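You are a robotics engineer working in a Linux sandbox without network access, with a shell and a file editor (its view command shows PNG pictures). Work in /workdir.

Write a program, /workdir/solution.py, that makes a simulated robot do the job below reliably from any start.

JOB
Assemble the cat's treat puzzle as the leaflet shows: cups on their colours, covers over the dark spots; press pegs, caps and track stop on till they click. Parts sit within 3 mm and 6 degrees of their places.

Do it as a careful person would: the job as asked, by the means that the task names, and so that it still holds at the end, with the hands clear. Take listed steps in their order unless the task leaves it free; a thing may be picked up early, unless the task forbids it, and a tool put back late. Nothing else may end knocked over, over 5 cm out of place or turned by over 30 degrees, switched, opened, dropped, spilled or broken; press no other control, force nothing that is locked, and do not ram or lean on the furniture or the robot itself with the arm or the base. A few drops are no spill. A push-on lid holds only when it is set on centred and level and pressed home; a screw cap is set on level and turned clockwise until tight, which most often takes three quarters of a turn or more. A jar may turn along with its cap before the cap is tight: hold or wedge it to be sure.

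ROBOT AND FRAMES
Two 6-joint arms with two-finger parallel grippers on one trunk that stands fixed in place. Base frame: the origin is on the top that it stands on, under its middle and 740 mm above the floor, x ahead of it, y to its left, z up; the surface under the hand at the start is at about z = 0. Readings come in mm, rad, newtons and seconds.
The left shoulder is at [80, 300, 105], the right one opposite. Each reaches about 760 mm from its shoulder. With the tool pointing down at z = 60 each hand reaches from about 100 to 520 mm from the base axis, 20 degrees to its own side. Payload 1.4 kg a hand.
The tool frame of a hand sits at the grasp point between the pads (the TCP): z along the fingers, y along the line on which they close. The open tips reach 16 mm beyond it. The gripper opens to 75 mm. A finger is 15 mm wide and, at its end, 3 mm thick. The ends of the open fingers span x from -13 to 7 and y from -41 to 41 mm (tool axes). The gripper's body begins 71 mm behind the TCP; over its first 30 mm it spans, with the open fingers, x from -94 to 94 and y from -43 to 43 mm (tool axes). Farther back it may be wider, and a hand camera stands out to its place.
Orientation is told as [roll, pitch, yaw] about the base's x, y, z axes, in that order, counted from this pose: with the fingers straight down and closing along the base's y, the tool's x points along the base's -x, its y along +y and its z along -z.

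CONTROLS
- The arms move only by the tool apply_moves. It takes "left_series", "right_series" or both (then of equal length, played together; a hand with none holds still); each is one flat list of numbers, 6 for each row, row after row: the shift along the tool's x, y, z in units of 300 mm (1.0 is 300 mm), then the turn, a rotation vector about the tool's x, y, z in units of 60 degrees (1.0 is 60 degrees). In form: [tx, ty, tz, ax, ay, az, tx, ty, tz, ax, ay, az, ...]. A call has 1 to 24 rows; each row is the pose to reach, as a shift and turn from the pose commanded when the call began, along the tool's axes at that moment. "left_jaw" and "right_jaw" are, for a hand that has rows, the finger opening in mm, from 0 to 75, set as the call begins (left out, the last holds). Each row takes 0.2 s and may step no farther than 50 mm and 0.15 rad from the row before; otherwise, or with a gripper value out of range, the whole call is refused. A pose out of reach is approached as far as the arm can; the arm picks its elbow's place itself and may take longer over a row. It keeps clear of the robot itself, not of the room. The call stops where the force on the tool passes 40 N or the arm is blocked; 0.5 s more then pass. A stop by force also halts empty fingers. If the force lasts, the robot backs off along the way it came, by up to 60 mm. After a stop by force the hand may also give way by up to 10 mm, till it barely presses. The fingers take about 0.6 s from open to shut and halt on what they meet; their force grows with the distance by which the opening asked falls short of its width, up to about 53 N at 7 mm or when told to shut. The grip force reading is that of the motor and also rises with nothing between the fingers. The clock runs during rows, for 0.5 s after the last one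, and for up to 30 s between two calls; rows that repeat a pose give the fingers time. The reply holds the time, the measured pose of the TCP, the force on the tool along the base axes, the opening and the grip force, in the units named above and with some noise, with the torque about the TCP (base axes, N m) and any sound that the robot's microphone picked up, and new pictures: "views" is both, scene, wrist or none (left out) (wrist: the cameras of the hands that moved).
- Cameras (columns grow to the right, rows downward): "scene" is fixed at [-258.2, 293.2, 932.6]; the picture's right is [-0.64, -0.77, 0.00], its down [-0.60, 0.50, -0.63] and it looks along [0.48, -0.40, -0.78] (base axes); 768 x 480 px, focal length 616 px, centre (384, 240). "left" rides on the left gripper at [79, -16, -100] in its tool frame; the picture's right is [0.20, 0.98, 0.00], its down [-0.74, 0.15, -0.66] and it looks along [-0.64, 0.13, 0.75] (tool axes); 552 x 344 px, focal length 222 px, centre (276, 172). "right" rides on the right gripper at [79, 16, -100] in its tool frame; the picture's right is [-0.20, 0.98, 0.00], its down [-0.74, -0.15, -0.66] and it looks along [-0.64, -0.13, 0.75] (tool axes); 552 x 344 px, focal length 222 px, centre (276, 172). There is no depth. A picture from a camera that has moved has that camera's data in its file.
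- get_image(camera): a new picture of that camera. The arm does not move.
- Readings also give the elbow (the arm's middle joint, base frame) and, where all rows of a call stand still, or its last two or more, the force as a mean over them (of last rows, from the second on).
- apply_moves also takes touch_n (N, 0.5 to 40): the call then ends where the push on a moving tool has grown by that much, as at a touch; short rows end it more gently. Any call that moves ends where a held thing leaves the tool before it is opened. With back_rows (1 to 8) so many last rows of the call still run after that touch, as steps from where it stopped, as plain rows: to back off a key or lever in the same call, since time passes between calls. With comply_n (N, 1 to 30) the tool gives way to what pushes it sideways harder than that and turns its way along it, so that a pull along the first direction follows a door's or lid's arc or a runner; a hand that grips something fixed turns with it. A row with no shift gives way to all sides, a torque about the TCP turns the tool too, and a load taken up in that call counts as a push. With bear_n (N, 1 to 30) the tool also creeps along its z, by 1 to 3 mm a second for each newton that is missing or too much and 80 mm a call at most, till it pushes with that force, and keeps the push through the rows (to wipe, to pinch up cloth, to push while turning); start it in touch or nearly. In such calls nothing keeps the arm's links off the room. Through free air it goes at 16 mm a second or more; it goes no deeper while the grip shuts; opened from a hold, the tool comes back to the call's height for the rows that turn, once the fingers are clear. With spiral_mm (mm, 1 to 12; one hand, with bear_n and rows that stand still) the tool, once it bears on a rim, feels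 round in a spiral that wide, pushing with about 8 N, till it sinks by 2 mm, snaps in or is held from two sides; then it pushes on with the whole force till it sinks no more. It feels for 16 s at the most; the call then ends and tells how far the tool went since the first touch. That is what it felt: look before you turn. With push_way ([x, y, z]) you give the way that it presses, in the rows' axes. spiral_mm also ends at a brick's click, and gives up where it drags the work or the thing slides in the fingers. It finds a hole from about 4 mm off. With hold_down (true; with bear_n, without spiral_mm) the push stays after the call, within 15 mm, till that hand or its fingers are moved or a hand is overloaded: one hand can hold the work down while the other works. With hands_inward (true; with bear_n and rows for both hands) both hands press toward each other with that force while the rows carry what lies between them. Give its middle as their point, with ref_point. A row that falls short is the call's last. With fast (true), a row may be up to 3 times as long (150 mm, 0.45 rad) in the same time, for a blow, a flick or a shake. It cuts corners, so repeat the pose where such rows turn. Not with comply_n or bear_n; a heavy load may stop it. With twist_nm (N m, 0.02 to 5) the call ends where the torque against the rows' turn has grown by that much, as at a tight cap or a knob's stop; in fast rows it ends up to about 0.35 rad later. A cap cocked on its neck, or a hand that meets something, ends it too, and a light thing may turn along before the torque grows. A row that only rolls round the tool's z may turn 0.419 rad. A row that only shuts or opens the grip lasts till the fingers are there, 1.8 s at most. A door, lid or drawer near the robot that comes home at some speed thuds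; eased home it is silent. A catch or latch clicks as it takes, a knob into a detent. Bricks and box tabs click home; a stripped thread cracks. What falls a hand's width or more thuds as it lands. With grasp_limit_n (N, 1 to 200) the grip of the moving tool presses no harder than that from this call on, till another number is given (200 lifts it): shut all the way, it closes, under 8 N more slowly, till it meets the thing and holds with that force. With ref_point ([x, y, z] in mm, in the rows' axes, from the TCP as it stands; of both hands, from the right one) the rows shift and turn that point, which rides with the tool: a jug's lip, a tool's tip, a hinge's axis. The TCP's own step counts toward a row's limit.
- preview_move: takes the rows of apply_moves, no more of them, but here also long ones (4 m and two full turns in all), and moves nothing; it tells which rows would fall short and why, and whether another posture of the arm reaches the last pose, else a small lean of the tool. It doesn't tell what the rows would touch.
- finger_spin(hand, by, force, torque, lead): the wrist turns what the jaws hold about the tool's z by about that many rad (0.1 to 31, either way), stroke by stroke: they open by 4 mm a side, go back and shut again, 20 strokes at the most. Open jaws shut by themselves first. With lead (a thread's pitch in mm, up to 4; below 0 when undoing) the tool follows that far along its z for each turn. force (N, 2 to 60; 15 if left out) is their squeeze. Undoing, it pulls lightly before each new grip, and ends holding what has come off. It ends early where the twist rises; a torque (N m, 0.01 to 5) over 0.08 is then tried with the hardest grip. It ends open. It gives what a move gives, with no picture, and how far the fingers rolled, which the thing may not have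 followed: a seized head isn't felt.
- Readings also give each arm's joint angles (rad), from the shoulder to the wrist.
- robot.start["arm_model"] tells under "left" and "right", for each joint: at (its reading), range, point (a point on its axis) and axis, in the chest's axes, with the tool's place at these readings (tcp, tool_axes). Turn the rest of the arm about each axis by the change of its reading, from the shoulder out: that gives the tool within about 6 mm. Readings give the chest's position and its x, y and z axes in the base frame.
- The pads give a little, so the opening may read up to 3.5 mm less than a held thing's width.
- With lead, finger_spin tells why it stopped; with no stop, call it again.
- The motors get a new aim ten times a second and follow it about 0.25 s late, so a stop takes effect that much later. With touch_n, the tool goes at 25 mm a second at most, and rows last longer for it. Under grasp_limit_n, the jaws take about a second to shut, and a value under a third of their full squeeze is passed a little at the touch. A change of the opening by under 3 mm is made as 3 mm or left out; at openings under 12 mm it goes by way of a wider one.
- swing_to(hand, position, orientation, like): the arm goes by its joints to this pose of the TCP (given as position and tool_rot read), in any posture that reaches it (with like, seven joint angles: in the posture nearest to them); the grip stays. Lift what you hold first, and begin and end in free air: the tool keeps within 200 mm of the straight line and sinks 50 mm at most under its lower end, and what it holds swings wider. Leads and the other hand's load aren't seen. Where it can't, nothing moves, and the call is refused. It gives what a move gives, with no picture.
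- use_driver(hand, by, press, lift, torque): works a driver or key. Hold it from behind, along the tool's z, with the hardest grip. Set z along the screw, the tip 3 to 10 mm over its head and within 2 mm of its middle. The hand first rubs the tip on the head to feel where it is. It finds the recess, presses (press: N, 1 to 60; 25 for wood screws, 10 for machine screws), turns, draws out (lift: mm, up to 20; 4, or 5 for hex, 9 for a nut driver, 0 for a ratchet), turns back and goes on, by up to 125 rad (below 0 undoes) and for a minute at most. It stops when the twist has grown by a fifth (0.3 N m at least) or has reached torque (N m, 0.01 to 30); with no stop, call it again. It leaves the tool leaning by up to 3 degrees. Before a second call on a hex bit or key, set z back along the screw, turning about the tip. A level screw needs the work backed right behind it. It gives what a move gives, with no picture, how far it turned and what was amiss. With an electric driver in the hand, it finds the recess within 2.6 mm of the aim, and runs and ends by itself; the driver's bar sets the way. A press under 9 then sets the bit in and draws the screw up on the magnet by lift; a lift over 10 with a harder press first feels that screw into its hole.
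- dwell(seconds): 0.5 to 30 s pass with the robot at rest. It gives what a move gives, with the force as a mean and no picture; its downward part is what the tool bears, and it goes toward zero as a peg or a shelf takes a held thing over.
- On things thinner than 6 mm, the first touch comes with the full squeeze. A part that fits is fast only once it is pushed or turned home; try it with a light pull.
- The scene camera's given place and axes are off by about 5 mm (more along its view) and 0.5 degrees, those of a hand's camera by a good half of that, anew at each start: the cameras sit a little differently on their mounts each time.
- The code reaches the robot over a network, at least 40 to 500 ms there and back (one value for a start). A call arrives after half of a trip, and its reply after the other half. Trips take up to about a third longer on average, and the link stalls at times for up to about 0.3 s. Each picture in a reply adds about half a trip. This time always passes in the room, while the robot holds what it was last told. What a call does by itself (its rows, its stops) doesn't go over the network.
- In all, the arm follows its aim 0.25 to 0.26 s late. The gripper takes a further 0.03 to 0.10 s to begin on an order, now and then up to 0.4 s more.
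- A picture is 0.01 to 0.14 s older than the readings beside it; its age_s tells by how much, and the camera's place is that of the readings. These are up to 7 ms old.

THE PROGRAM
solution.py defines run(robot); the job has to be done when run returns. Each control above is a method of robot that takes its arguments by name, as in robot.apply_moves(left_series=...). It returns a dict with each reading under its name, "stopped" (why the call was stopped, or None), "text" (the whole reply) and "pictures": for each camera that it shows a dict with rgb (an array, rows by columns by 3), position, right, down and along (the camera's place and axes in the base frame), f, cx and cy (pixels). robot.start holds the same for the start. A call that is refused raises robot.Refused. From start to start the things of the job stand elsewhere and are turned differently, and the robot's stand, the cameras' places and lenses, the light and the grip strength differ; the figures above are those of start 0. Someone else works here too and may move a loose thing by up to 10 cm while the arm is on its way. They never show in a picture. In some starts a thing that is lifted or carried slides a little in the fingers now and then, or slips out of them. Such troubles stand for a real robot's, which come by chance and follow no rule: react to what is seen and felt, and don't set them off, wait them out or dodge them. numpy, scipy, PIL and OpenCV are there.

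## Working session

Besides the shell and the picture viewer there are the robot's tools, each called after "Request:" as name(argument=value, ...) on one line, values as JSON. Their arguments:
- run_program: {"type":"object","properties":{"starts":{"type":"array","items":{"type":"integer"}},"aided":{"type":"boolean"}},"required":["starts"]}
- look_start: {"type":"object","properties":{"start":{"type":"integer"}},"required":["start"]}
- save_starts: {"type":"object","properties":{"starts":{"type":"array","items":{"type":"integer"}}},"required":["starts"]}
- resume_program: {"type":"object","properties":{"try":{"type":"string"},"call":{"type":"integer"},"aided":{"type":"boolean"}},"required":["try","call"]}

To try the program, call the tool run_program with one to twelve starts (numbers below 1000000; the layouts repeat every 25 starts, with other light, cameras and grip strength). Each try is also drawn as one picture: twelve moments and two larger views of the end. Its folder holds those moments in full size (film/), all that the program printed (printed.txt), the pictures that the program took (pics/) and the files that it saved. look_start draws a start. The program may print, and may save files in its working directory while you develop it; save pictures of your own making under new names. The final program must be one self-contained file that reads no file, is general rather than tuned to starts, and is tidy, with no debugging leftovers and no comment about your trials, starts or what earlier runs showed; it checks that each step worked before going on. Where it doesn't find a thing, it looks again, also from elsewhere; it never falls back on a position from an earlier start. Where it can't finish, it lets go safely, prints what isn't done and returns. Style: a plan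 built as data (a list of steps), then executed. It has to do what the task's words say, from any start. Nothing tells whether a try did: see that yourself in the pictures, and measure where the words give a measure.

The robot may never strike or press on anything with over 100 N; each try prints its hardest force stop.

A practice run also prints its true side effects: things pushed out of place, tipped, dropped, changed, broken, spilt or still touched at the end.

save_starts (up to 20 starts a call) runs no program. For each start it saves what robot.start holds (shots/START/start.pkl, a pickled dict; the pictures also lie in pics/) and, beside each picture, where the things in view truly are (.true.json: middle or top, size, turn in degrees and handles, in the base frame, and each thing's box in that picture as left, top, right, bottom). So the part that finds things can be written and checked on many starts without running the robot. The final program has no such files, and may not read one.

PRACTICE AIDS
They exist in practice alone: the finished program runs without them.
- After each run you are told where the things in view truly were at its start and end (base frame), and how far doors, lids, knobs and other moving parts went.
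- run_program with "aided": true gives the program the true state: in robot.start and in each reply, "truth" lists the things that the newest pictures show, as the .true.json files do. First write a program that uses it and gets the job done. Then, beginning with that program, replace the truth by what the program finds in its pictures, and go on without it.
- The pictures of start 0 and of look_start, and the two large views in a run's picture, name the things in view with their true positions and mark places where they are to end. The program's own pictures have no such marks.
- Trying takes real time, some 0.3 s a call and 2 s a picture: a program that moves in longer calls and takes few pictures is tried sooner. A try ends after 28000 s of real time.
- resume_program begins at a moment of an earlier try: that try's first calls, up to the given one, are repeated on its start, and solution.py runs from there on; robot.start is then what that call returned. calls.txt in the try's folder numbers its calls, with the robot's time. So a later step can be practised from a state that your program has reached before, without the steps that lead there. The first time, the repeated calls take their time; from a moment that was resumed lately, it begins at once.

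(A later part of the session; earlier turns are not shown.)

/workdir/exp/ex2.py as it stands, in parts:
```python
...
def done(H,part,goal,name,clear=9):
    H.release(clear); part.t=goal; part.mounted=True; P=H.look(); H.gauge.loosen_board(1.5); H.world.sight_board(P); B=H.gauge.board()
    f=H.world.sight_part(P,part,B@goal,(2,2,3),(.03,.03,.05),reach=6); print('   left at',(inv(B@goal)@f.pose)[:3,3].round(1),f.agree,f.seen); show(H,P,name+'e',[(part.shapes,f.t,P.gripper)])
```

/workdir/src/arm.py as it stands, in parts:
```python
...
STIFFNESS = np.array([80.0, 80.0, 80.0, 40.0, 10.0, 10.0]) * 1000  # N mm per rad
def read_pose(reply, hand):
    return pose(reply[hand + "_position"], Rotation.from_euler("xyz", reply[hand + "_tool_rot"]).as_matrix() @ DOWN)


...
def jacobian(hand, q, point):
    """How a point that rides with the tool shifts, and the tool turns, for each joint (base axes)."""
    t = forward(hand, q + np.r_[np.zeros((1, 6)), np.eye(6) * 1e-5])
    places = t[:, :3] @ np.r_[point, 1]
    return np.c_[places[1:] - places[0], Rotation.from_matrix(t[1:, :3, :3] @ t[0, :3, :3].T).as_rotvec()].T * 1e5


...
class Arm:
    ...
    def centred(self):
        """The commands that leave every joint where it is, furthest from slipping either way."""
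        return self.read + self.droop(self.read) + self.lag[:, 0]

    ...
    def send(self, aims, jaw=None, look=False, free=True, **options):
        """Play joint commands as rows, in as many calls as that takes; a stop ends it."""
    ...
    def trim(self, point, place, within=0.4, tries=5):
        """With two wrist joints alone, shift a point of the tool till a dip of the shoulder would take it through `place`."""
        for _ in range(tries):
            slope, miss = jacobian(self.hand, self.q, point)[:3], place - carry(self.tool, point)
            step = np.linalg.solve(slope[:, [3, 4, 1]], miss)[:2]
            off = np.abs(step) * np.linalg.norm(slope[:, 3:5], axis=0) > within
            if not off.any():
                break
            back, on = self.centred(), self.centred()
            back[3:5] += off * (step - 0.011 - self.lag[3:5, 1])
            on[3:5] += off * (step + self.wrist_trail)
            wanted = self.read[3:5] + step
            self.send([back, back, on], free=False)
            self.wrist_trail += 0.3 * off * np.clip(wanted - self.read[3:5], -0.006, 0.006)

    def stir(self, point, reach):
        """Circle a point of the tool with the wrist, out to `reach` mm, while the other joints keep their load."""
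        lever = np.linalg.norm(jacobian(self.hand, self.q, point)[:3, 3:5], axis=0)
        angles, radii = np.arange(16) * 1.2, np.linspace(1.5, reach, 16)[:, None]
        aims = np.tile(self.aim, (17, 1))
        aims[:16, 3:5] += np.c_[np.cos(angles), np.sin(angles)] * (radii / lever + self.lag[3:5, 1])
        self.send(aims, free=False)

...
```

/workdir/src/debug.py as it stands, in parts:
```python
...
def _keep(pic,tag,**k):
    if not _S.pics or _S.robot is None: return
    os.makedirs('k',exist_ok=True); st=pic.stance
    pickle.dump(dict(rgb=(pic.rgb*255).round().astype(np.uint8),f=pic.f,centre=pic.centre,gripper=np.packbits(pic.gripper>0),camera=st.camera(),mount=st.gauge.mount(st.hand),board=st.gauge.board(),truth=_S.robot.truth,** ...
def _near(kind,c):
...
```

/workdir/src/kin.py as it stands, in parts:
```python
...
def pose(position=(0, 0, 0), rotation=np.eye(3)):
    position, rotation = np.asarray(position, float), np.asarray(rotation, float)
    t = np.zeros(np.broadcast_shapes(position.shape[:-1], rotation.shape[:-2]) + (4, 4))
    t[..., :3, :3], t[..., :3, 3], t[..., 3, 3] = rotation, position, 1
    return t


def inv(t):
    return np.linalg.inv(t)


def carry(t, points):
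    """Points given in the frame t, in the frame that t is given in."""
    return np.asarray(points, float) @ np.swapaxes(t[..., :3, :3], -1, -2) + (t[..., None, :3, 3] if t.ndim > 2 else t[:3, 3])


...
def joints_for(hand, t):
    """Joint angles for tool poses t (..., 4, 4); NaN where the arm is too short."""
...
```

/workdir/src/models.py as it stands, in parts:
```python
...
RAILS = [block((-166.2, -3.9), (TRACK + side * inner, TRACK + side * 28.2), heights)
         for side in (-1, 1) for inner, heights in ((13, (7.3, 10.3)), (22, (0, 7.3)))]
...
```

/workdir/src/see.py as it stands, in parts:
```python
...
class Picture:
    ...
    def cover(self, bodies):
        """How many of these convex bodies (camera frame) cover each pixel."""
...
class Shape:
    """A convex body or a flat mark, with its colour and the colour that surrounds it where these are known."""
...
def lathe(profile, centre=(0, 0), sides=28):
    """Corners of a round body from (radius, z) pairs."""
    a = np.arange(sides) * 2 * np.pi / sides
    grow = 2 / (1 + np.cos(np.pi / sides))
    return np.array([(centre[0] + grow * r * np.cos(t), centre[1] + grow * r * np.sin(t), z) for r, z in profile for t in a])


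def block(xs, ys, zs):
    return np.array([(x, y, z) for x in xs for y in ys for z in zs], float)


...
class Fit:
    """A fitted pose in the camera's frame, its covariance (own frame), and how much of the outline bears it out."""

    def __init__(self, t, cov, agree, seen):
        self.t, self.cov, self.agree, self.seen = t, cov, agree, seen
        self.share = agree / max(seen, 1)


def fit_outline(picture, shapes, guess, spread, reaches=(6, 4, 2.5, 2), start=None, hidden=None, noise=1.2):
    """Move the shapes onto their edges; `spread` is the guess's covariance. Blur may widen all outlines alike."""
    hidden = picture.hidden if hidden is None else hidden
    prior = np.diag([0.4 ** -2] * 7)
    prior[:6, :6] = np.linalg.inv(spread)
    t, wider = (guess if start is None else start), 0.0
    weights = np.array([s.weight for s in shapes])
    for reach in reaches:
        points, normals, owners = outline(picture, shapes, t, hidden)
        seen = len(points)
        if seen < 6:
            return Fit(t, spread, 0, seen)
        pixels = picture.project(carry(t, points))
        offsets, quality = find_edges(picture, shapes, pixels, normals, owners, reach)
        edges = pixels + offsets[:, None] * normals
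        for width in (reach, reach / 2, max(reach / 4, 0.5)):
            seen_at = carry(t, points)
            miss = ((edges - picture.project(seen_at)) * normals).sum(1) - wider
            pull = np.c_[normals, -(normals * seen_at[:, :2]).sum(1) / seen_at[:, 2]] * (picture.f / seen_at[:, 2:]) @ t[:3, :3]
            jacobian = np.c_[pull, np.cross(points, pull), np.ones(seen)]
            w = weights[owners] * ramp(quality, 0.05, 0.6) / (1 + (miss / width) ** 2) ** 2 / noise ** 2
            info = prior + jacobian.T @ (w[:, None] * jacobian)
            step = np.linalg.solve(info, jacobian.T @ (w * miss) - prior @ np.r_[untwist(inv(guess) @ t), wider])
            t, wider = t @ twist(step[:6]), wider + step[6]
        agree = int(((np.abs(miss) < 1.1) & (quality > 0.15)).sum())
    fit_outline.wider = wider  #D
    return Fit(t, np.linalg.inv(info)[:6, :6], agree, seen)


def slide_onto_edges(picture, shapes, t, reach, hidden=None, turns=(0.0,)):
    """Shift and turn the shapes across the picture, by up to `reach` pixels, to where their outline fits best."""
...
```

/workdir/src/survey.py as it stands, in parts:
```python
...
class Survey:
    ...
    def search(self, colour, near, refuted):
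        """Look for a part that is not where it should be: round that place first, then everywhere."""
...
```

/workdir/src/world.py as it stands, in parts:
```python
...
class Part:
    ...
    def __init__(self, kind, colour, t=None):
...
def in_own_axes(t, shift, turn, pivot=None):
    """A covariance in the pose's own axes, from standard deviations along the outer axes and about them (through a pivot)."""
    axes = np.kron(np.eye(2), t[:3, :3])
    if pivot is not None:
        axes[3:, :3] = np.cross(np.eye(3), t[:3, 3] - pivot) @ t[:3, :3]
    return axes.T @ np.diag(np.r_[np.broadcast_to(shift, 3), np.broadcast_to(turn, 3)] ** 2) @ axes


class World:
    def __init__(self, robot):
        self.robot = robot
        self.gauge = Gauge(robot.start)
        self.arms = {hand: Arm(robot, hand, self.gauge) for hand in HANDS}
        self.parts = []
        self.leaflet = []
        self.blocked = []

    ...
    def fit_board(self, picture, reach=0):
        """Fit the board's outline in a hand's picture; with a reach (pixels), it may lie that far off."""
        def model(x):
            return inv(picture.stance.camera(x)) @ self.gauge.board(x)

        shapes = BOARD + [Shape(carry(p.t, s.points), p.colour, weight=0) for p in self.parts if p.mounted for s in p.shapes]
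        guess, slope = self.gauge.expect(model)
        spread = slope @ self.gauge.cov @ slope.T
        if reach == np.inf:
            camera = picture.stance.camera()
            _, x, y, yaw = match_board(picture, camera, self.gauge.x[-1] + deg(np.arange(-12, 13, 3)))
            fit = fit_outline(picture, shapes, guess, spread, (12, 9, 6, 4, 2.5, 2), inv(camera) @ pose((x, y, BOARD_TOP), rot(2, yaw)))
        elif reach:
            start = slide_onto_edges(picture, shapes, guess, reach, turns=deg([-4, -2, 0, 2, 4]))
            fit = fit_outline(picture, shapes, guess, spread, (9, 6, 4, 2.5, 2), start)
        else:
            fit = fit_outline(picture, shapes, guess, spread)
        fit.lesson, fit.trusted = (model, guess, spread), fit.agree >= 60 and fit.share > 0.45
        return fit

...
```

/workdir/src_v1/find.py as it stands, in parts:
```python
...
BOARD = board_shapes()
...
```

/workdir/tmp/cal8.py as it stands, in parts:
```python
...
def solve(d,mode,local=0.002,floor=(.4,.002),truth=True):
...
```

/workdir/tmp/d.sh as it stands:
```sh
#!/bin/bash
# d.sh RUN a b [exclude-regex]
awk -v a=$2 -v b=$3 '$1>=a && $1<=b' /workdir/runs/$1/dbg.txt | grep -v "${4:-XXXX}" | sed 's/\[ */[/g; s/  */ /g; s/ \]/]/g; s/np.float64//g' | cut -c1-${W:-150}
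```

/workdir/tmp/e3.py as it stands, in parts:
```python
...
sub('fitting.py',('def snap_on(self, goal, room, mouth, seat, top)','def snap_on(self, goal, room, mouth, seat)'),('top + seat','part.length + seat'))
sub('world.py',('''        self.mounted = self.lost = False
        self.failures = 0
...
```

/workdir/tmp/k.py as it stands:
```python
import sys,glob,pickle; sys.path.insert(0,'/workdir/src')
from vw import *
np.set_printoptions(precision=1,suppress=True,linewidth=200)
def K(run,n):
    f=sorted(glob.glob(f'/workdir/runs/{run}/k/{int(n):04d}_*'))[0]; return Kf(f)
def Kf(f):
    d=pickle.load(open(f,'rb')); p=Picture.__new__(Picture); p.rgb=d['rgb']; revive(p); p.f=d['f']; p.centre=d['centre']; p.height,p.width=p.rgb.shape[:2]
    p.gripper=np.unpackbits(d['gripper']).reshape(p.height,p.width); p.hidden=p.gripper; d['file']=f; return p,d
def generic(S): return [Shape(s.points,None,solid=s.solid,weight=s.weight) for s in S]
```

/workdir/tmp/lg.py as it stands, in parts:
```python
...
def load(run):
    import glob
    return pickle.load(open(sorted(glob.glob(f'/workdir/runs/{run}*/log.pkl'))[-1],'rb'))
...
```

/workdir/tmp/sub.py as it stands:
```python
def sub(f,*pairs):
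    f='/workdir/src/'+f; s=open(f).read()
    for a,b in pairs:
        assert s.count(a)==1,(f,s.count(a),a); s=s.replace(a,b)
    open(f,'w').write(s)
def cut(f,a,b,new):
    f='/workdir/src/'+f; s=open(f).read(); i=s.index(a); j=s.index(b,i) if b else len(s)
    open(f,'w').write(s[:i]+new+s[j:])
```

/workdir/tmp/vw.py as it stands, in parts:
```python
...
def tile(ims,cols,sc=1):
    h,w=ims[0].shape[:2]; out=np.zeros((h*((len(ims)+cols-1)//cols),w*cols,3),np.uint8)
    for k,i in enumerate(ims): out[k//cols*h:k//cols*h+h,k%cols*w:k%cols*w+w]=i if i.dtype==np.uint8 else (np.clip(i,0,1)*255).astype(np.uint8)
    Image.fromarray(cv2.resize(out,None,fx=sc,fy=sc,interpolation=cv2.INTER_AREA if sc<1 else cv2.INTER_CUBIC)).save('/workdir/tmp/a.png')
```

View /workdir/tmp/a.png

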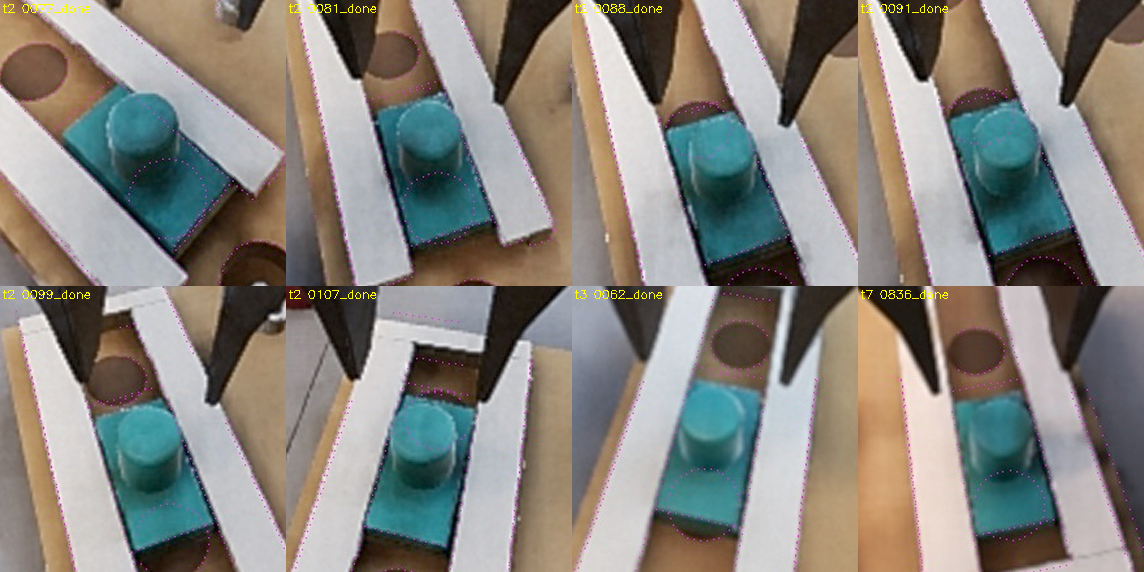

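```bash
cd /workdir/tmp; cat > cl.py <<'E'
import sys,pickle; sys.path.insert(0,'/workdir/src')
from arm import *
np.set_printoptions(precision=1,suppress=True,linewidth=200)
def calls(run):
    f=open(f'/workdir/runs/{run}/calls.pkl','rb'); out={}
    while True:
        try: d=pickle.load(f); out[d['n']]=d
        except EOFError: return out
if __name__=='__main__':
    C=calls(sys.argv[1]); kind=sys.argv[4] if len(sys.argv)>4 else None
    for n in range(int(sys.argv[2]),int(sys.argv[3])+1):
        d=C[n]; o=d['o']; h='left' if any(k.startswith('left') for k in d['args']) or d['args'].get('hand')=='left' else 'right'
        T=[t for t in o.get('truth') or [] if kind and kind in t['name']]
        t=min(T,key=lambda t:np.linalg.norm(np.array(t['centre'])-o[h+'_position'])) if T else None
        b=[t for t in o.get('truth') or [] if 'board' in t['name']]
        print(n,h[0],len(d['args'].get(h+'_series',[]))//6,np.array(o[h+'_position']),np.degrees(o[h+'_tool_rot']),'F',np.array(o[h+'_ft_force']),'q',np.round(joints_for(h,read_pose(o,h)),2).tolist() if n==int(sys.argv[2]) else '',o[h+'_opening'],(t['centre'],t['tilt']) if t else '',b[0]['centre'][:2] if b else '')
E
python cl.py 020_start3 43 60 slider; echo; ./d.sh 020_start1 38 62 'held\|board'; python cl.py 020_start1 44 52 slider
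```

```text
43 l 12 [245.3 166.2  85.3] [-2.1  2.  41.1] F [1.9 0.  1.3] q [-0.42, -0.12, 2.1, 1.14, -0.05, -1.13] 16.8 ([248.0, 170.0, 69.0], 2) [311.0, 198.0]
44 l 3 [244.4 167.1  66.4] [-1.7  3.6 41.7] F [ 0.5 -0.4  1. ] q  16.8 ([246.0, 170.0, 50.0], 3) [311.0, 198.0]
45 l 4 [244.1 167.9  63.6] [-1.7  3.6 41.8] F [-0.2 -0.6  5.5] q  16.8 ([246.0, 171.0, 47.0], 3) [311.0, 198.0]
46 l 3 [245.3 173.3  64.1] [-2.4  3.6 42. ] F [ 1.7 -1.9  1. ] q  16.8 ([247.0, 176.0, 48.0], 4) [311.0, 198.0]
47 l 4 [245.  183.9  63.9] [-2.3  3.5 41.8] F [ 0.7 -3.9 -0.9] q  16.8 ([247.0, 185.0, 48.0], 4) [311.0, 198.0]
48 l 4 [246.  192.4  64.4] [-3.8  4.8 41.6] F [ 1.8 -5.2 -1. ] q  16.8 ([248.0, 192.0, 48.0], 6) [313.0, 202.0]
49 l 5 [245.  187.3  63.4] [-1.8  3.  41.7] F [-1.8 -0.2 -1.2] q  16.8 ([248.0, 190.0, 47.0], 3) [313.0, 202.0]
50 l 4 [247.3 198.7  64.2] [-3.2  4.5 40.9] F [ 1.1 -4.  -1.9] q  16.8 ([249.0, 198.0, 48.0], 5) [314.0, 205.0]
51 l 4 [246.6 194.4  63.5] [-1.9  3.1 41.1] F [-2.1  1.8 -0.6] q  16.8 ([249.0, 197.0, 47.0], 2) [314.0, 205.0]
52 l 4 [249.2 210.4  63.2] [-2.4  3.3 39.9] F [ 1.1 -2.8 -2. ] q  16.8 ([251.0, 211.0, 47.0], 3) [314.0, 206.0]
53 l 4 [248.8 220.3  63.2] [-3.4  4.6 39.4] F [ 1.6 -6.9 -1.3] q  16.8 ([251.0, 219.0, 47.0], 3) [314.0, 214.0]
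54 l 5 [247.3 215.6  63.1] [-1.7  3.  39.7] F [ 1.1  0.8 -1. ] q  16.8 ([249.0, 218.0, 47.0], 1) [314.0, 214.0]
55 l 4 [249.1 237.   62.4] [-1.7  3.  38.4] F [ 0.4 -0.8 -1.8] q  16.8 ([251.0, 237.0, 47.0], 1) [314.0, 214.0]
56 l 4 [250.3 256.5  62.5] [-1.8  2.9 38.3] F [-0.6 -2.7 -4.1] q  16.8 ([252.0, 256.0, 47.0], 1) [314.0, 214.0]
57 l 4 [251.1 276.3  61.9] [-1.8  2.9 38.6] F [-0.9 -1.9 -1. ] q  16.8 ([253.0, 275.0, 46.0], 1) [314.0, 214.0]
58 l 4 [252.5 295.9  61.6] [-1.4  2.9 38.4] F [-1.9 -0.8 -1.6] q  16.8 ([255.0, 295.0, 46.0], 1) [314.0, 214.0]
59 l 4 [253.9 315.8  61.6] [-1.5  3.  38.3] F [-2.  -1.9 -0.7] q  16.8 ([256.0, 314.0, 46.0], 1) [314.0, 214.0]
60 l 2 [254.3 315.2  61.6] [-1.6  3.  38.2] F [0.2 0.7 1. ] q  27.7 ([256.0, 314.0, 46.0], 0) [314.0, 214.0]

38 part ['88/98'] [0.4 -1.1 -0.2] axis 88 ('true', array([0.1, -3.7, -0.3]), 89.0, 0)
40 grasp [1. 0.7 0.3] opening 16.8 59.3
45 slider down -0.2
47 at mouth 0 [7.6 1.5 0.1]
48 entered [-0.8 2. -0.1] true [145.6 2. 1.] t2 y0
49 at mouth 0 [3.4 0.8 -0.2]
50 entered [-0.8 1.9 -0.2] true [145.6 2. 1.] t1 y0
52 at mouth 1.2 [3.8 1.9 -0.4]
53 entered [-1.1 2.9 -0.] true [145.6 3. 1.] t1 y1
54 at mouth -1.2 [4.6 -0.5 -0.4]
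55 entered [-4.2 1.4 -0.1] true [141.6 1. 0.] t1 y0
56 slid 121.5 [125.9 1.1 -0.1] true [126.6 1. 1.] t1 y1
57 slid 105.9 [107.7 -0.4 -0.2] true [107.6 0. 0.] t1 y1
58 slid 87.7 [90.8 0.8 -0.2] true [90.6 1. 0.] t1 y0
59 slid 70.8 [73.7 1.1 -0.4] true [73.6 1. 0.] t1 y0
60 slid 53.7 [55.5 0.2 -0.5] true [55.6 0. 0.] t1 y1
61 slid 35.5 [36.7 0.4 -0.4] true [36.6 0. 0.] t1 y1
62 slid 16.7 [18.3 0.3 -0.5] true [18.6 0. 0.] t1 y1
44 l 3 [252.3 -48.8  72.6] [-5.3 -0.3 13.8] F [-0.1 -0.4  0.6] q [-0.95, 0.47, 1.45, 1.13, -0.03, -1.19] 16.8 ([262.0, -29.0, 51.0], 1) [325.0, 0.0]
45 l 4 [252.2 -49.6  67.9] [-5.2 -0.2 13.8] F [ 1.  -1.   3.6] q  16.8 ([262.0, -29.0, 47.0], 1) [325.0, 0.0]
46 l 3 [252.7 -45.8  69. ] [-6.2  0.3 13.5] F [ 1.4 -2.8  2.9] q  16.8 ([262.0, -26.0, 47.0], 2) [325.0, 0.0]
47 l 2 [250.7 -45.9  68.8] [-6.  -0.1 12.6] F [ 2.  -2.9  2. ] q  16.8 ([262.0, -25.0, 47.0], 1) [325.0, 0.0]
48 l 4 [253.6 -36.1  68.7] [-6.7 -0.3 12.8] F [ 0.  -2.3  0.3] q  16.8 ([263.0, -18.0, 47.0], 2) [325.0, 0.0]
49 l 4 [250.4 -42.5  68. ] [-5.4 -0.3 12.7] F [-0.8  2.8 -0.7] q  16.8 ([262.0, -22.0, 46.0], 1) [325.0, 0.0]
50 l 4 [253.4 -36.4  68.7] [-6.8 -0.7 12.9] F [ 0.9 -4.3  2.4] q  16.8 ([263.0, -18.0, 47.0], 1) [325.0, 0.0]
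51 l 4 [252.2 -42.7  67.9] [-5.5 -0.7 12.9] F [-0.7  3.5 -0.8] q  16.8 ([264.0, -22.0, 46.0], 1) [325.0, 0.0]
52 l 2 [251.2 -43.4  68. ] [-5.6 -0.6 12.9] F [ 0.8 -0.3  2.7] q  16.8 ([263.0, -22.0, 46.0], 1) [325.0, 0.0]
```

```bash
cd /workdir/tmp; cat > op.py <<'E'
from cl import *
import re
for run in sys.argv[1:]:
    C=calls(run); txt=open(f'/workdir/runs/{run}/dbg.txt').read().split('\n'); step=''
    for l in txt:
        if '=====' in l: step=l.split('=====')[1].split('clock')[0]
        if ' take ' in l: tk=l
        if ' grasp ' in l and 'peg' in step:
            n=int(l.split()[0]); h='left' if 'left' in tk else 'right'; s=[]
            for k in range(n,n+9):
                if k not in C: break
                s.append('%.1f@%.0f'%(C[k]['o'][h+'_opening'],C[k]['o']['clock']-C[n]['o']['clock']))
                if C[k]['args'].get(h+'_jaw',0)>0 or C[k]['o'][h+'_opening']<5: break
            print(run[-6:],n,re.search('lean \S+',tk).group(0),' '.join(s))
E
python op.py 020_start1 020_start2 020_start3 020_start7 019_start1 019_start7 018_start4 2>&1 | cut -c1-170
```

```text
/workdir/tmp/op.py:14: SyntaxWarning: invalid escape sequence '\S'
  print(run[-6:],n,re.search('lean \S+',tk).group(0),' '.join(s))
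start1 188 lean -45 13.9@0 13.9@2 13.9@6 13.9@8 13.9@9 29.1@10
start1 203 lean 0 16.7@0 16.2@2 16.2@8 16.2@11 16.2@12 16.2@14 16.2@15 16.2@16 16.2@18
start1 223 lean 0 14.3@0 14.3@2 14.3@5 14.3@7 14.3@8 29.2@9
start1 235 lean -45 13.9@0 13.9@2 13.9@8 13.9@10 13.9@12 13.9@13 29.1@14
start1 246 lean 0 16.7@0 16.2@2 16.2@6 16.2@8 16.2@9 16.2@10 16.2@12 16.2@13 16.2@14
start2 362 lean -45 14.0@0 14.0@2 14.0@8 14.0@9 14.0@11 14.0@12 28.9@13
start2 372 lean 0 16.5@0 16.5@2 16.5@5 16.5@7 16.5@8 16.5@9 16.5@13 16.5@15 16.5@16
start2 436 lean 0 16.5@0 16.5@2 16.5@4 16.5@6 16.5@8 16.5@9 16.5@10 16.5@11 16.5@15
start2 497 lean 0 16.2@0 16.2@2 16.5@4 16.5@6 16.5@8 16.2@9 16.2@10 16.2@11 16.2@16
start2 557 lean 15 15.4@0 15.4@2 0.0@6
start2 568 lean -45 14.3@0 14.3@2 0.0@4
start2 583 lean -45 13.8@0 13.5@2 13.2@7 13.2@9 13.2@10 28.4@11
start2 593 lean 0 16.7@0 16.7@2 16.7@5 16.7@7 16.7@8 16.7@10 16.7@14 16.7@15 16.7@16
start2 656 lean 0 16.5@0 16.5@2 16.5@4 16.5@6 16.5@7 16.5@8 16.5@13 16.5@14 16.5@15
start2 717 lean 0 16.5@0 16.5@2 16.5@5 16.5@6 16.5@8 16.5@9 16.5@10 16.5@11 16.5@16
start3 296 lean -45 14.3@0 14.3@2 14.3@8 14.1@10 14.1@11 14.1@12 29.2@14
start3 309 lean 0 16.8@0 16.8@2 16.8@5 16.8@6 16.8@8 16.8@9 16.8@10 16.8@12 16.8@13
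start3 375 lean 0 16.2@0 16.2@2 16.4@6 16.4@8 16.4@10 16.4@11 16.2@12 16.2@13 16.2@14
start3 438 lean 0 16.6@0 16.6@2 16.6@6 16.6@8 16.6@9 16.6@10 16.6@12 16.6@16 16.6@17
start3 497 lean 0 16.6@0 16.6@2 16.6@7 16.6@8 16.6@10 16.6@11 16.6@12 16.6@13 16.6@18
start3 559 lean 0 16.6@0 16.6@2 16.6@4 16.6@6 16.6@8 16.6@9 16.6@10 16.6@14 16.6@15
start3 629 lean 0 36.5@0 36.5@2 36.5@4 36.5@6 36.5@7 51.4@8
start3 640 lean -45 14.1@0 14.1@2 14.1@8 14.1@8 14.1@10 14.1@12 29.0@12
start3 654 lean 0 16.8@0 16.8@2 16.8@5 16.8@7 16.8@8 16.8@10 16.8@11 16.8@12 16.8@16
start3 726 lean 0 16.6@0 16.6@2 16.6@6 16.6@7 16.6@9 16.6@10 16.6@11 16.6@15 16.6@17
start3 788 lean 0 16.6@0 16.6@2 16.6@7 16.6@9 16.6@10 16.6@12 16.6@13 16.6@14 16.6@18
start3 855 lean 0 16.6@0 16.4@2 16.6@7 16.4@8 16.4@10 16.4@12 16.4@13 16.4@14 16.4@15
start7 178 lean 0 14.8@0 14.8@2 14.8@8 14.8@9 14.8@11 14.8@12 29.8@14
start7 192 lean -45 13.9@0 13.9@2 0.0@7
start7 204 lean 37 14.2@0 14.2@2 14.2@7 14.2@9 14.2@10 29.2@12
start7 213 lean 0 16.6@0 16.6@2 16.6@8 16.6@9 16.6@11 16.6@13 16.6@17 16.6@18 16.6@20
start7 282 lean 0 16.5@0 16.5@2 16.5@8 16.5@10 16.5@12 16.5@14 16.5@15 16.5@17 16.5@18
start7 348 lean 0 16.3@0 16.3@2 16.3@5 16.3@7 16.3@9 16.3@10 16.3@11 16.3@13 16.3@14
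start7 415 lean 0 16.3@0 16.3@2 16.3@8 16.3@10 16.3@11 16.3@13 16.3@14 16.3@16 16.3@17
start7 492 lean 0 14.8@0 14.8@2 14.8@4 14.8@6 14.8@7 29.8@8
start7 504 lean -45 13.9@0 13.9@2 13.9@8 13.9@9 13.9@11 13.9@12 28.9@14
start7 514 lean 0 16.5@0 16.5@2 16.5@8 16.5@12 16.5@13 16.5@15 16.5@16 16.5@18 16.5@19
start7 580 lean 0 16.8@0 16.8@2 16.8@8 16.8@11 16.8@13 16.8@14 16.8@16 16.8@17 16.8@18
start7 660 lean 0 16.5@0 16.5@2 16.5@6 16.5@8 16.5@10 16.5@11 16.5@15 16.5@17 16.5@18
start7 723 lean 0 16.5@0 16.5@2 16.5@6 16.5@8 16.5@10 16.5@11 16.5@15 16.5@17 16.5@18
start7 785 lean 0 16.5@0 16.5@2 16.5@8 16.5@10 16.5@12 16.5@14 16.5@15 16.5@19 16.5@20
start1 401 lean -45 14.8@0 14.8@2 0.0@7
start1 440 lean -45 15.5@0 15.5@2 15.5@7 15.5@10 15.5@11 15.5@13 30.4@14
start1 453 lean 15 15.0@0 15.1@2 15.3@5 15.5@8 15.6@10 15.8@11 15.8@12 16.0@13 16.0@14
start1 471 lean 0 14.6@0 14.6@2 14.6@5 14.6@7 14.6@8 29.8@9
start1 484 lean -45 14.8@0 14.8@2 14.8@7 14.8@10 14.8@12 14.8@13 29.8@14
start1 499 lean 0 15.0@0 14.8@2 15.0@6 15.0@9 15.0@10 15.0@11 15.0@13 14.8@14 15.0@15
start7 233 lean 0 15.6@0 15.6@2 15.6@8 15.6@9 15.6@11 15.6@12 30.6@14
start7 247 lean -45 15.0@0 15.0@2 15.0@8 15.0@10 15.0@12 15.0@14 23.6@15
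start7 260 lean 0 15.1@0 15.1@2 15.1@6 15.1@9 15.1@11 15.1@12 15.1@14 15.1@15 15.1@16
Traceback (most recent call last):
  File "/workdir/tmp/op.py", line 4, in <module>
    C=calls(run); txt=open(f'/workdir/runs/{run}/dbg.txt').read().split('\n'); step=''
  File "/workdir/tmp/cl.py", line 5, in calls
    f=open(f'/workdir/runs/{run}/calls.pkl','rb'); out={}
FileNotFoundError: [Errno 2] No such file or directory: '/workdir/runs/018_start4/calls.pkl'
```

```bash
cd /workdir/tmp; cat > f1.py <<'E'
from sub import *
sub('see.py',
('''    def __init__(self, t, cov, agree, seen):
        self.t, self.cov, self.agree, self.seen = t, cov, agree, seen
        self.share = agree / max(seen, 1)
''','''    def __init__(self, t, cov, borne_out, owners):
        self.t, self.cov, self.borne_out, self.owners = t, cov, borne_out, owners
        self.agree, self.seen = int(borne_out.sum()), len(owners)
        self.share = self.agree / max(self.seen, 1)
'''),
("return Fit(t, spread, 0, seen)","return Fit(t, spread, np.zeros(seen, bool), owners)"),
('''        agree = int(((np.abs(miss) < 1.1) & (quality > 0.15)).sum())
    fit_outline.wider = wider  #D
    return Fit(t, np.linalg.inv(info)[:6, :6], agree, seen)''','''    return Fit(t, np.linalg.inv(info)[:6, :6], (np.abs(miss) < 1.1) & (quality > 0.15), owners)'''))
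sub('world.py',
('''        fit.lesson, fit.trusted = (model, guess, spread), fit.agree >= 60 and fit.share > 0.45
''','''        marks = fit.borne_out[fit.owners < len(BOARD) - len(RAILS) - 2]
        fit.lesson, fit.trusted = (model, guess, spread), fit.agree >= 60 and (fit.share > 0.45 or marks.sum() > 30 + 0.45 * len(marks))
'''))
sub('arm.py',
('''            step = np.linalg.solve(slope[:, [3, 4, 1]], miss)[:2]''','''            step = np.linalg.solve(np.c_[slope[:, 3:5], slope @ self.downward(point)], miss)[:2]'''),
('till a dip of the shoulder would take it','till a dip would take it'))
cut('arm.py','    def stir(self',None,'''    def downward(self, point):
        """The turns of the joints that lower a point of the tool by 1 mm: of the shoulder alone, if its lever is long."""
        slope = jacobian(self.hand, self.q, point)
        return np.eye(6)[1] / -slope[2, 1] if slope[2, 1] < -230 else np.linalg.solve(slope, -np.eye(6)[2]) * (0, 1, 1, 1, 0, 0)

    def dip(self, point, by):
        """Lower a point of the tool with as few joints as may be; a negative amount raises it."""
        turn = self.downward(point) * by
        moving = np.abs(turn) > 0.002
        self.send(self.centred() + np.sign(turn) * moving * self.lag[:, 1] + turn * np.array([[0.25], [0.65], [1]]), free=False)

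    def give(self, point):
        """How far the commands must lead the joints for each newton that a point of the tool presses down with."""
        return -jacobian(self.hand, self.q, point)[2] / STIFFNESS

    def stir(self, point, reach, push=0):
        """Circle a point of the tool with the wrist, out to `reach` mm, under the load that it bears; then bear down, and ease off."""
        lever = np.linalg.norm(jacobian(self.hand, self.q, point)[:3, 3:5], axis=0)
        radii = np.r_[np.linspace(1.5, reach, 15), [2.0] * 6 * (push > 0)][:, None]
        angles = np.arange(len(radii)) * 1.2
        aims = np.tile(self.aim, (len(radii) + 2, 1))
        aims[:-2, 3:5] += np.c_[np.cos(angles), np.sin(angles)] * (radii / lever + self.lag[3:5, 1])
        aims[15:-2] += self.give(point) * push * np.minimum(np.arange(1, len(radii) - 14) / 3, 1)[:, None]
        self.send(aims, free=False)
''')
E
python f1.py; grep -n "wider" ../src/*.py ../tmp/*.py | head; G=0.9 python v.py 020_start3 5 50 2.2 o135 o42 o95 o114 $(ls ../runs/020_start3/k | grep held | tail -12 | head -1 | cut -c1-4 | sed 's/^/o/') 020_start1 $(ls ../runs/020_start1/k | tail -5 | cut -c1-4| sed 's/^/o/')
```

```text
../src/see.py:188:    t, wider = (guess if start is None else start), 0.0
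../src/see.py:200:            miss = ((edges - picture.project(seen_at)) * normals).sum(1) - wider
../src/see.py:205:            step = np.linalg.solve(info, jacobian.T @ (w * miss) - prior @ np.r_[untwist(inv(guess) @ t), wider])
../src/see.py:206:            t, wider = t @ twist(step[:6]), wider + step[6]
../tmp/bf.py:8:    for a,b,c in zip(px,off,q): cv2.circle(im,tuple(np.round((a+.5)*2-.5).astype(int).tolist()),1,(0,255,0) if abs(b-fit_outline.wider)<1.1 and c>.15 else (0,0,255) if c<=.15 else (255,0,255),-1)
../tmp/bf.py:9:    print(f.agree,f.seen,fit_outline.wider); return im[::-1,::-1][250:]
../tmp/f1.py:13:    fit_outline.wider = wider  #D
../tmp/shp.py:16:    print(f[-19:],F.agree,F.seen,'%.2f'%fit_outline.wider,'rms %.2f'%r[q>.15].std(),'z %.1f'%carry(w,(0,0,18.5))[2],'tilt %.1f'%np.degrees(np.arccos(w[2,2])))
../tmp/shp2.py:15:        p,t,sp=e[:3]; F=fit_outline(p,S,t,sp,(3,2,2),None,p.gripper); wd=fit_outline.wider
```

View /workdir/tmp/a.png

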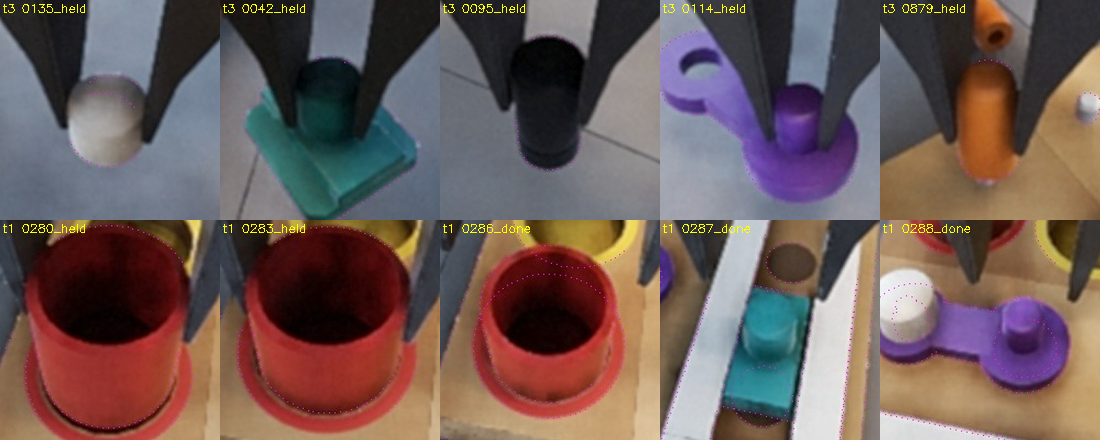

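```bash
cd /workdir/tmp; sed -i 's/picture\.gripper\b/picture.blind/g' ../src/*.py; sed -i 's/pic\.gripper/pic.blind/g' ../src/debug.py; sed -i 's/p\.hidden=p\.gripper;/p.hidden=p.blind=p.gripper;/' k.py
cat > sl.py <<'E'
from k import *
import debug
def variants():
    knob=lathe([(9,12),(9,31),(8,32)]); top=block((-22,22),(-11.5,11.5),(12,)); body=block((-22,22),(-11.5,11.5),(0,12))
    return {'top+knob':[Shape(top,None,solid=False),Shape(knob,None)],
            'teal':[Shape(top,'teal',solid=False),Shape(knob,None)],
            'all':[Shape(top,None,solid=False),Shape(body,None,solid=False,weight=.5),Shape(knob,None)],
            'disc':[Shape(top,None,solid=False),Shape(knob,None,solid=False,weight=.5),Shape(lathe([(8.7,31.5)]),None,solid=False),Shape((knob-(0,0,22))*.75+(0,0,22),None,weight=0)]}
R={k:[] for k in variants()}
for f in sorted(glob.glob('/workdir/runs/020*/k/*done.pkl')):
    p,d=Kf(f)
    if d['kind']!='slider': continue
    T=[t for t in d['truth'] if 'slider' in t['name']]; B=[t for t in d['truth'] if 'board' in t['name']]
    if not B: continue
    t=min(T,key=lambda t:np.linalg.norm(np.array(t['centre'])-d['guess'][:3,3])); Bt=pose((*B[0]['centre'][:2],30),rot(2,deg(B[0]['yaw'])))
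    ut=carry(inv(Bt),t['centre'])[0]; eye=inv(d['camera'])@d['board']
    blind=p.blind|p.cover([carry(eye,r) for r in RAILS]); s=f[-22:-9]+' u %.0f'%ut
    for k,S in variants().items():
        es=[]
        for off in (-5,0,5):
            g=eye@pose((ut+off,TRACK,0)); st=slide_onto_edges(p,S,g,10,blind)
            F=fit_outline(p,S,g,in_own_axes(np.eye(4),(4,1,.4),(.01,.01,.03)),(3,2,2),st,blind); es.append((inv(eye)@F.t)[0,3]-ut)
        R[k].append(es); s+=' | %s %d/%d'%(np.array(es),F.agree,F.seen)
    if len(sys.argv)>1: print(s)
for k,v in R.items(): v=np.array(v); print(k,v.mean().round(2),v.std().round(2),(abs(v)>2).mean().round(2),len(v))
E
python sl.py 1 | sed 's/\[ */[/g; s/  */ /g' | cut -c1-170
```

```text
start1/k/0064 u -109 | [-0.1 -0.1 -0. ] 61/68 | [-0.1 -0.1 -0. ] 61/78 | [-0.1 -0.1 -0.1] 80/91 | [-0.1 -0. -0. ] 65/71
start1/k/0065 u -109 | [-0.3 -0.3 -0.2] 65/90 | [-0.4 -0.3 -0.2] 77/91 | [-0.3 -0.2 -0.1] 104/146 | [-0.2 -0.3 -0.3] 83/116
start1/k/0072 u -128 | [0.2 0.3 0.4] 77/89 | [-3.4 -3.4 0.4] 75/88 | [0.3 0.4 0.5] 128/139 | [0.2 0.2 0.3] 101/117
start1/k/0287 u -128 | [-0.1 -0.1 0. ] 65/73 | [-3.5 -3.4 -0.1] 66/73 | [-0.1 -0. 0. ] 102/113 | [-0.2 -0.1 -0. ] 77/93
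start2/k/0062 u 6 | [-0.7 -0.6 -0.6] 80/84 | [-0.6 -0.6 -0.6] 79/84 | [-0.7 -0.6 -0.6] 112/134 | [-0.7 -0.6 -0.6] 89/96
start2/k/0064 u 6 | [-0.8 -0.8 -0.7] 79/86 | [-0.8 -0.7 -0.7] 70/86 | [-0.8 -0.7 -0.7] 100/139 | [-0.8 -0.7 -0.7] 84/95
start2/k/0077 u -32 | [-0.3 0.2 1.6] 75/94 | [-0.3 -0.2 0.6] 61/94 | [-0.2 -0.1 1.3] 105/137 | [-0.3 -0.3 1.5] 88/108
start2/k/0081 u -32 | [-0.3 -0.3 -0.2] 75/88 | [-0.3 -0.2 -0.2] 70/84 | [-0.4 -0.3 -0.2] 118/134 | [-0.3 -0.3 -0.2] 85/102
start2/k/0088 u -57 | [-0.1 -0. 0.1] 66/76 | [0. 0.1 0.1] 66/76 | [-0. 0. 0.1] 96/122 | [-0. 0. 0.1] 78/92
start2/k/0091 u -57 | [0.1 0.2 0.3] 72/84 | [0.2 0.2 0.3] 72/81 | [0.2 0.2 0.3] 102/128 | [0.2 0.3 0.3] 87/97
start2/k/0099 u -102 | [0.1 0.2 0.3] 74/86 | [0.2 0.4 0.3] 71/85 | [0.2 0.3 0.2] 112/134 | [0.3 0.3 0.4] 92/111
start2/k/0102 u -102 | [0.4 0.4 0.5] 79/88 | [0.4 0.5 0.5] 78/87 | [0.4 0.5 0.5] 128/152 | [0.4 0.5 0.6] 102/116
start2/k/0107 u -121 | [-0.2 -0.1 -0. ] 66/83 | [-0.1 -0. 0. ] 65/83 | [-0.2 -0.1 0. ] 101/132 | [-0.1 -0. 0. ] 80/105
start2/k/0110 u -121 | [-0.1 -0.1 0.2] 58/77 | [-0.1 0. 0.1] 57/75 | [-0.2 -0.1 0.1] 86/108 | [-0.1 -0.1 0.2] 63/82
start2/k/0120 u -126 | [0.1 0.2 0.3] 63/69 | [0.2 0.2 0.3] 62/69 | [0.2 0.2 0.3] 83/91 | [0.1 0.2 0.3] 66/72
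start3/k/0061 u -96 | [-0.6 -0.5 -0.4] 65/74 | [-0.5 -0.4 -0.4] 68/78 | [-0.5 -0.4 -0.4] 96/110 | [-0.6 -0.5 -0.4] 72/89
start3/k/0062 u -96 | [-0.5 -0.5 -0.4] 58/87 | [-0.5 -0.4 -0.3] 63/72 | [-0.4 -0.5 -0.5] 95/131 | [-0.5 -0.4 -0.3] 78/92
start3/k/0065 u -96 | [-0.4 -0.3 -0.3] 61/70 | [-0.3 -0.3 -0.3] 44/74 | [-0.3 -0.3 -0.3] 79/94 | [-0.4 -0.3 -0.3] 67/76
start3/k/0072 u -126 | [-0.7 -0.6 -0.6] 56/80 | [-0.7 -0.6 -0.6] 56/80 | [-0.7 -0.6 -0.6] 81/111 | [-0.7 -0.6 -0.6] 57/90
start3/k/0952 u -127 | [0.1 0.2 0.3] 70/85 | [0.2 0.3 0.3] 67/82 | [-0. 0.1 0.2] 112/128 | [0.3 0.3 0.4] 84/108
start3/k/0955 u -127 | [0.3 0.3 0.4] 67/79 | [0.4 0.4 0.4] 64/77 | [0.3 0.2 0.4] 88/108 | [0.3 0.2 0.4] 68/83
start7/k/0062 u -128 | [0.2 0.2 0.3] 64/72 | [0.2 0.2 0.3] 64/73 | [0.2 0.2 0.3] 98/115 | [0.1 0.1 0.2] 77/89
start7/k/0063 u -128 | [0.1 0.3 0.3] 72/80 | [0.2 0.2 0.3] 71/80 | [0.1 0.2 0.3] 114/129 | [0.1 0.2 0.3] 85/96
start7/k/0069 u -132 | [0.4 0.5 0.6] 67/85 | [0.3 0.4 0.6] 65/82 | [0.4 0.4 0.5] 86/115 | [0.4 0.5 0.6] 73/102
start7/k/0836 u -132 | [-0.1 -0. 0.1] 70/82 | [-0.1 -0. -0. ] 67/78 | [-0.1 -0. 0. ] 97/117 | [-0.1 -0. 0. ] 85/109
start7/k/0839 u -132 | [0.7 0.8 0.8] 51/66 | [0.7 0.8 0.8] 54/68 | [0.7 0.7 0.8] 70/97 | [0.7 0.7 0.8] 52/71
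start7/k/0844 u -129 | [0.2 0.2 0.3] 61/68 | [0.5 0.3 0.7] 37/64 | [0.1 0.2 0.3] 79/90 | [0.1 0.3 0.3] 66/72
start7/k/0847 u -129 | [0.2 0.2 0.3] 60/64 | [0.2 0.2 0.3] 60/64 | [0.2 0.2 0.3] 81/85 | [0.1 0.3 0.3] 61/65
start7/k/0853 u -127 | [0.6 0.7 0.7] 51/67 | [0.6 0.7 0.7] 44/60 | [0.6 0.7 0.7] 73/89 | [0.6 0.7 0.8] 49/63
top+knob 0.04 0.42 0.0 29
teal -0.11 0.82 0.05 29
all 0.04 0.4 0.0 29
disc 0.04 0.42 0.0 29
```

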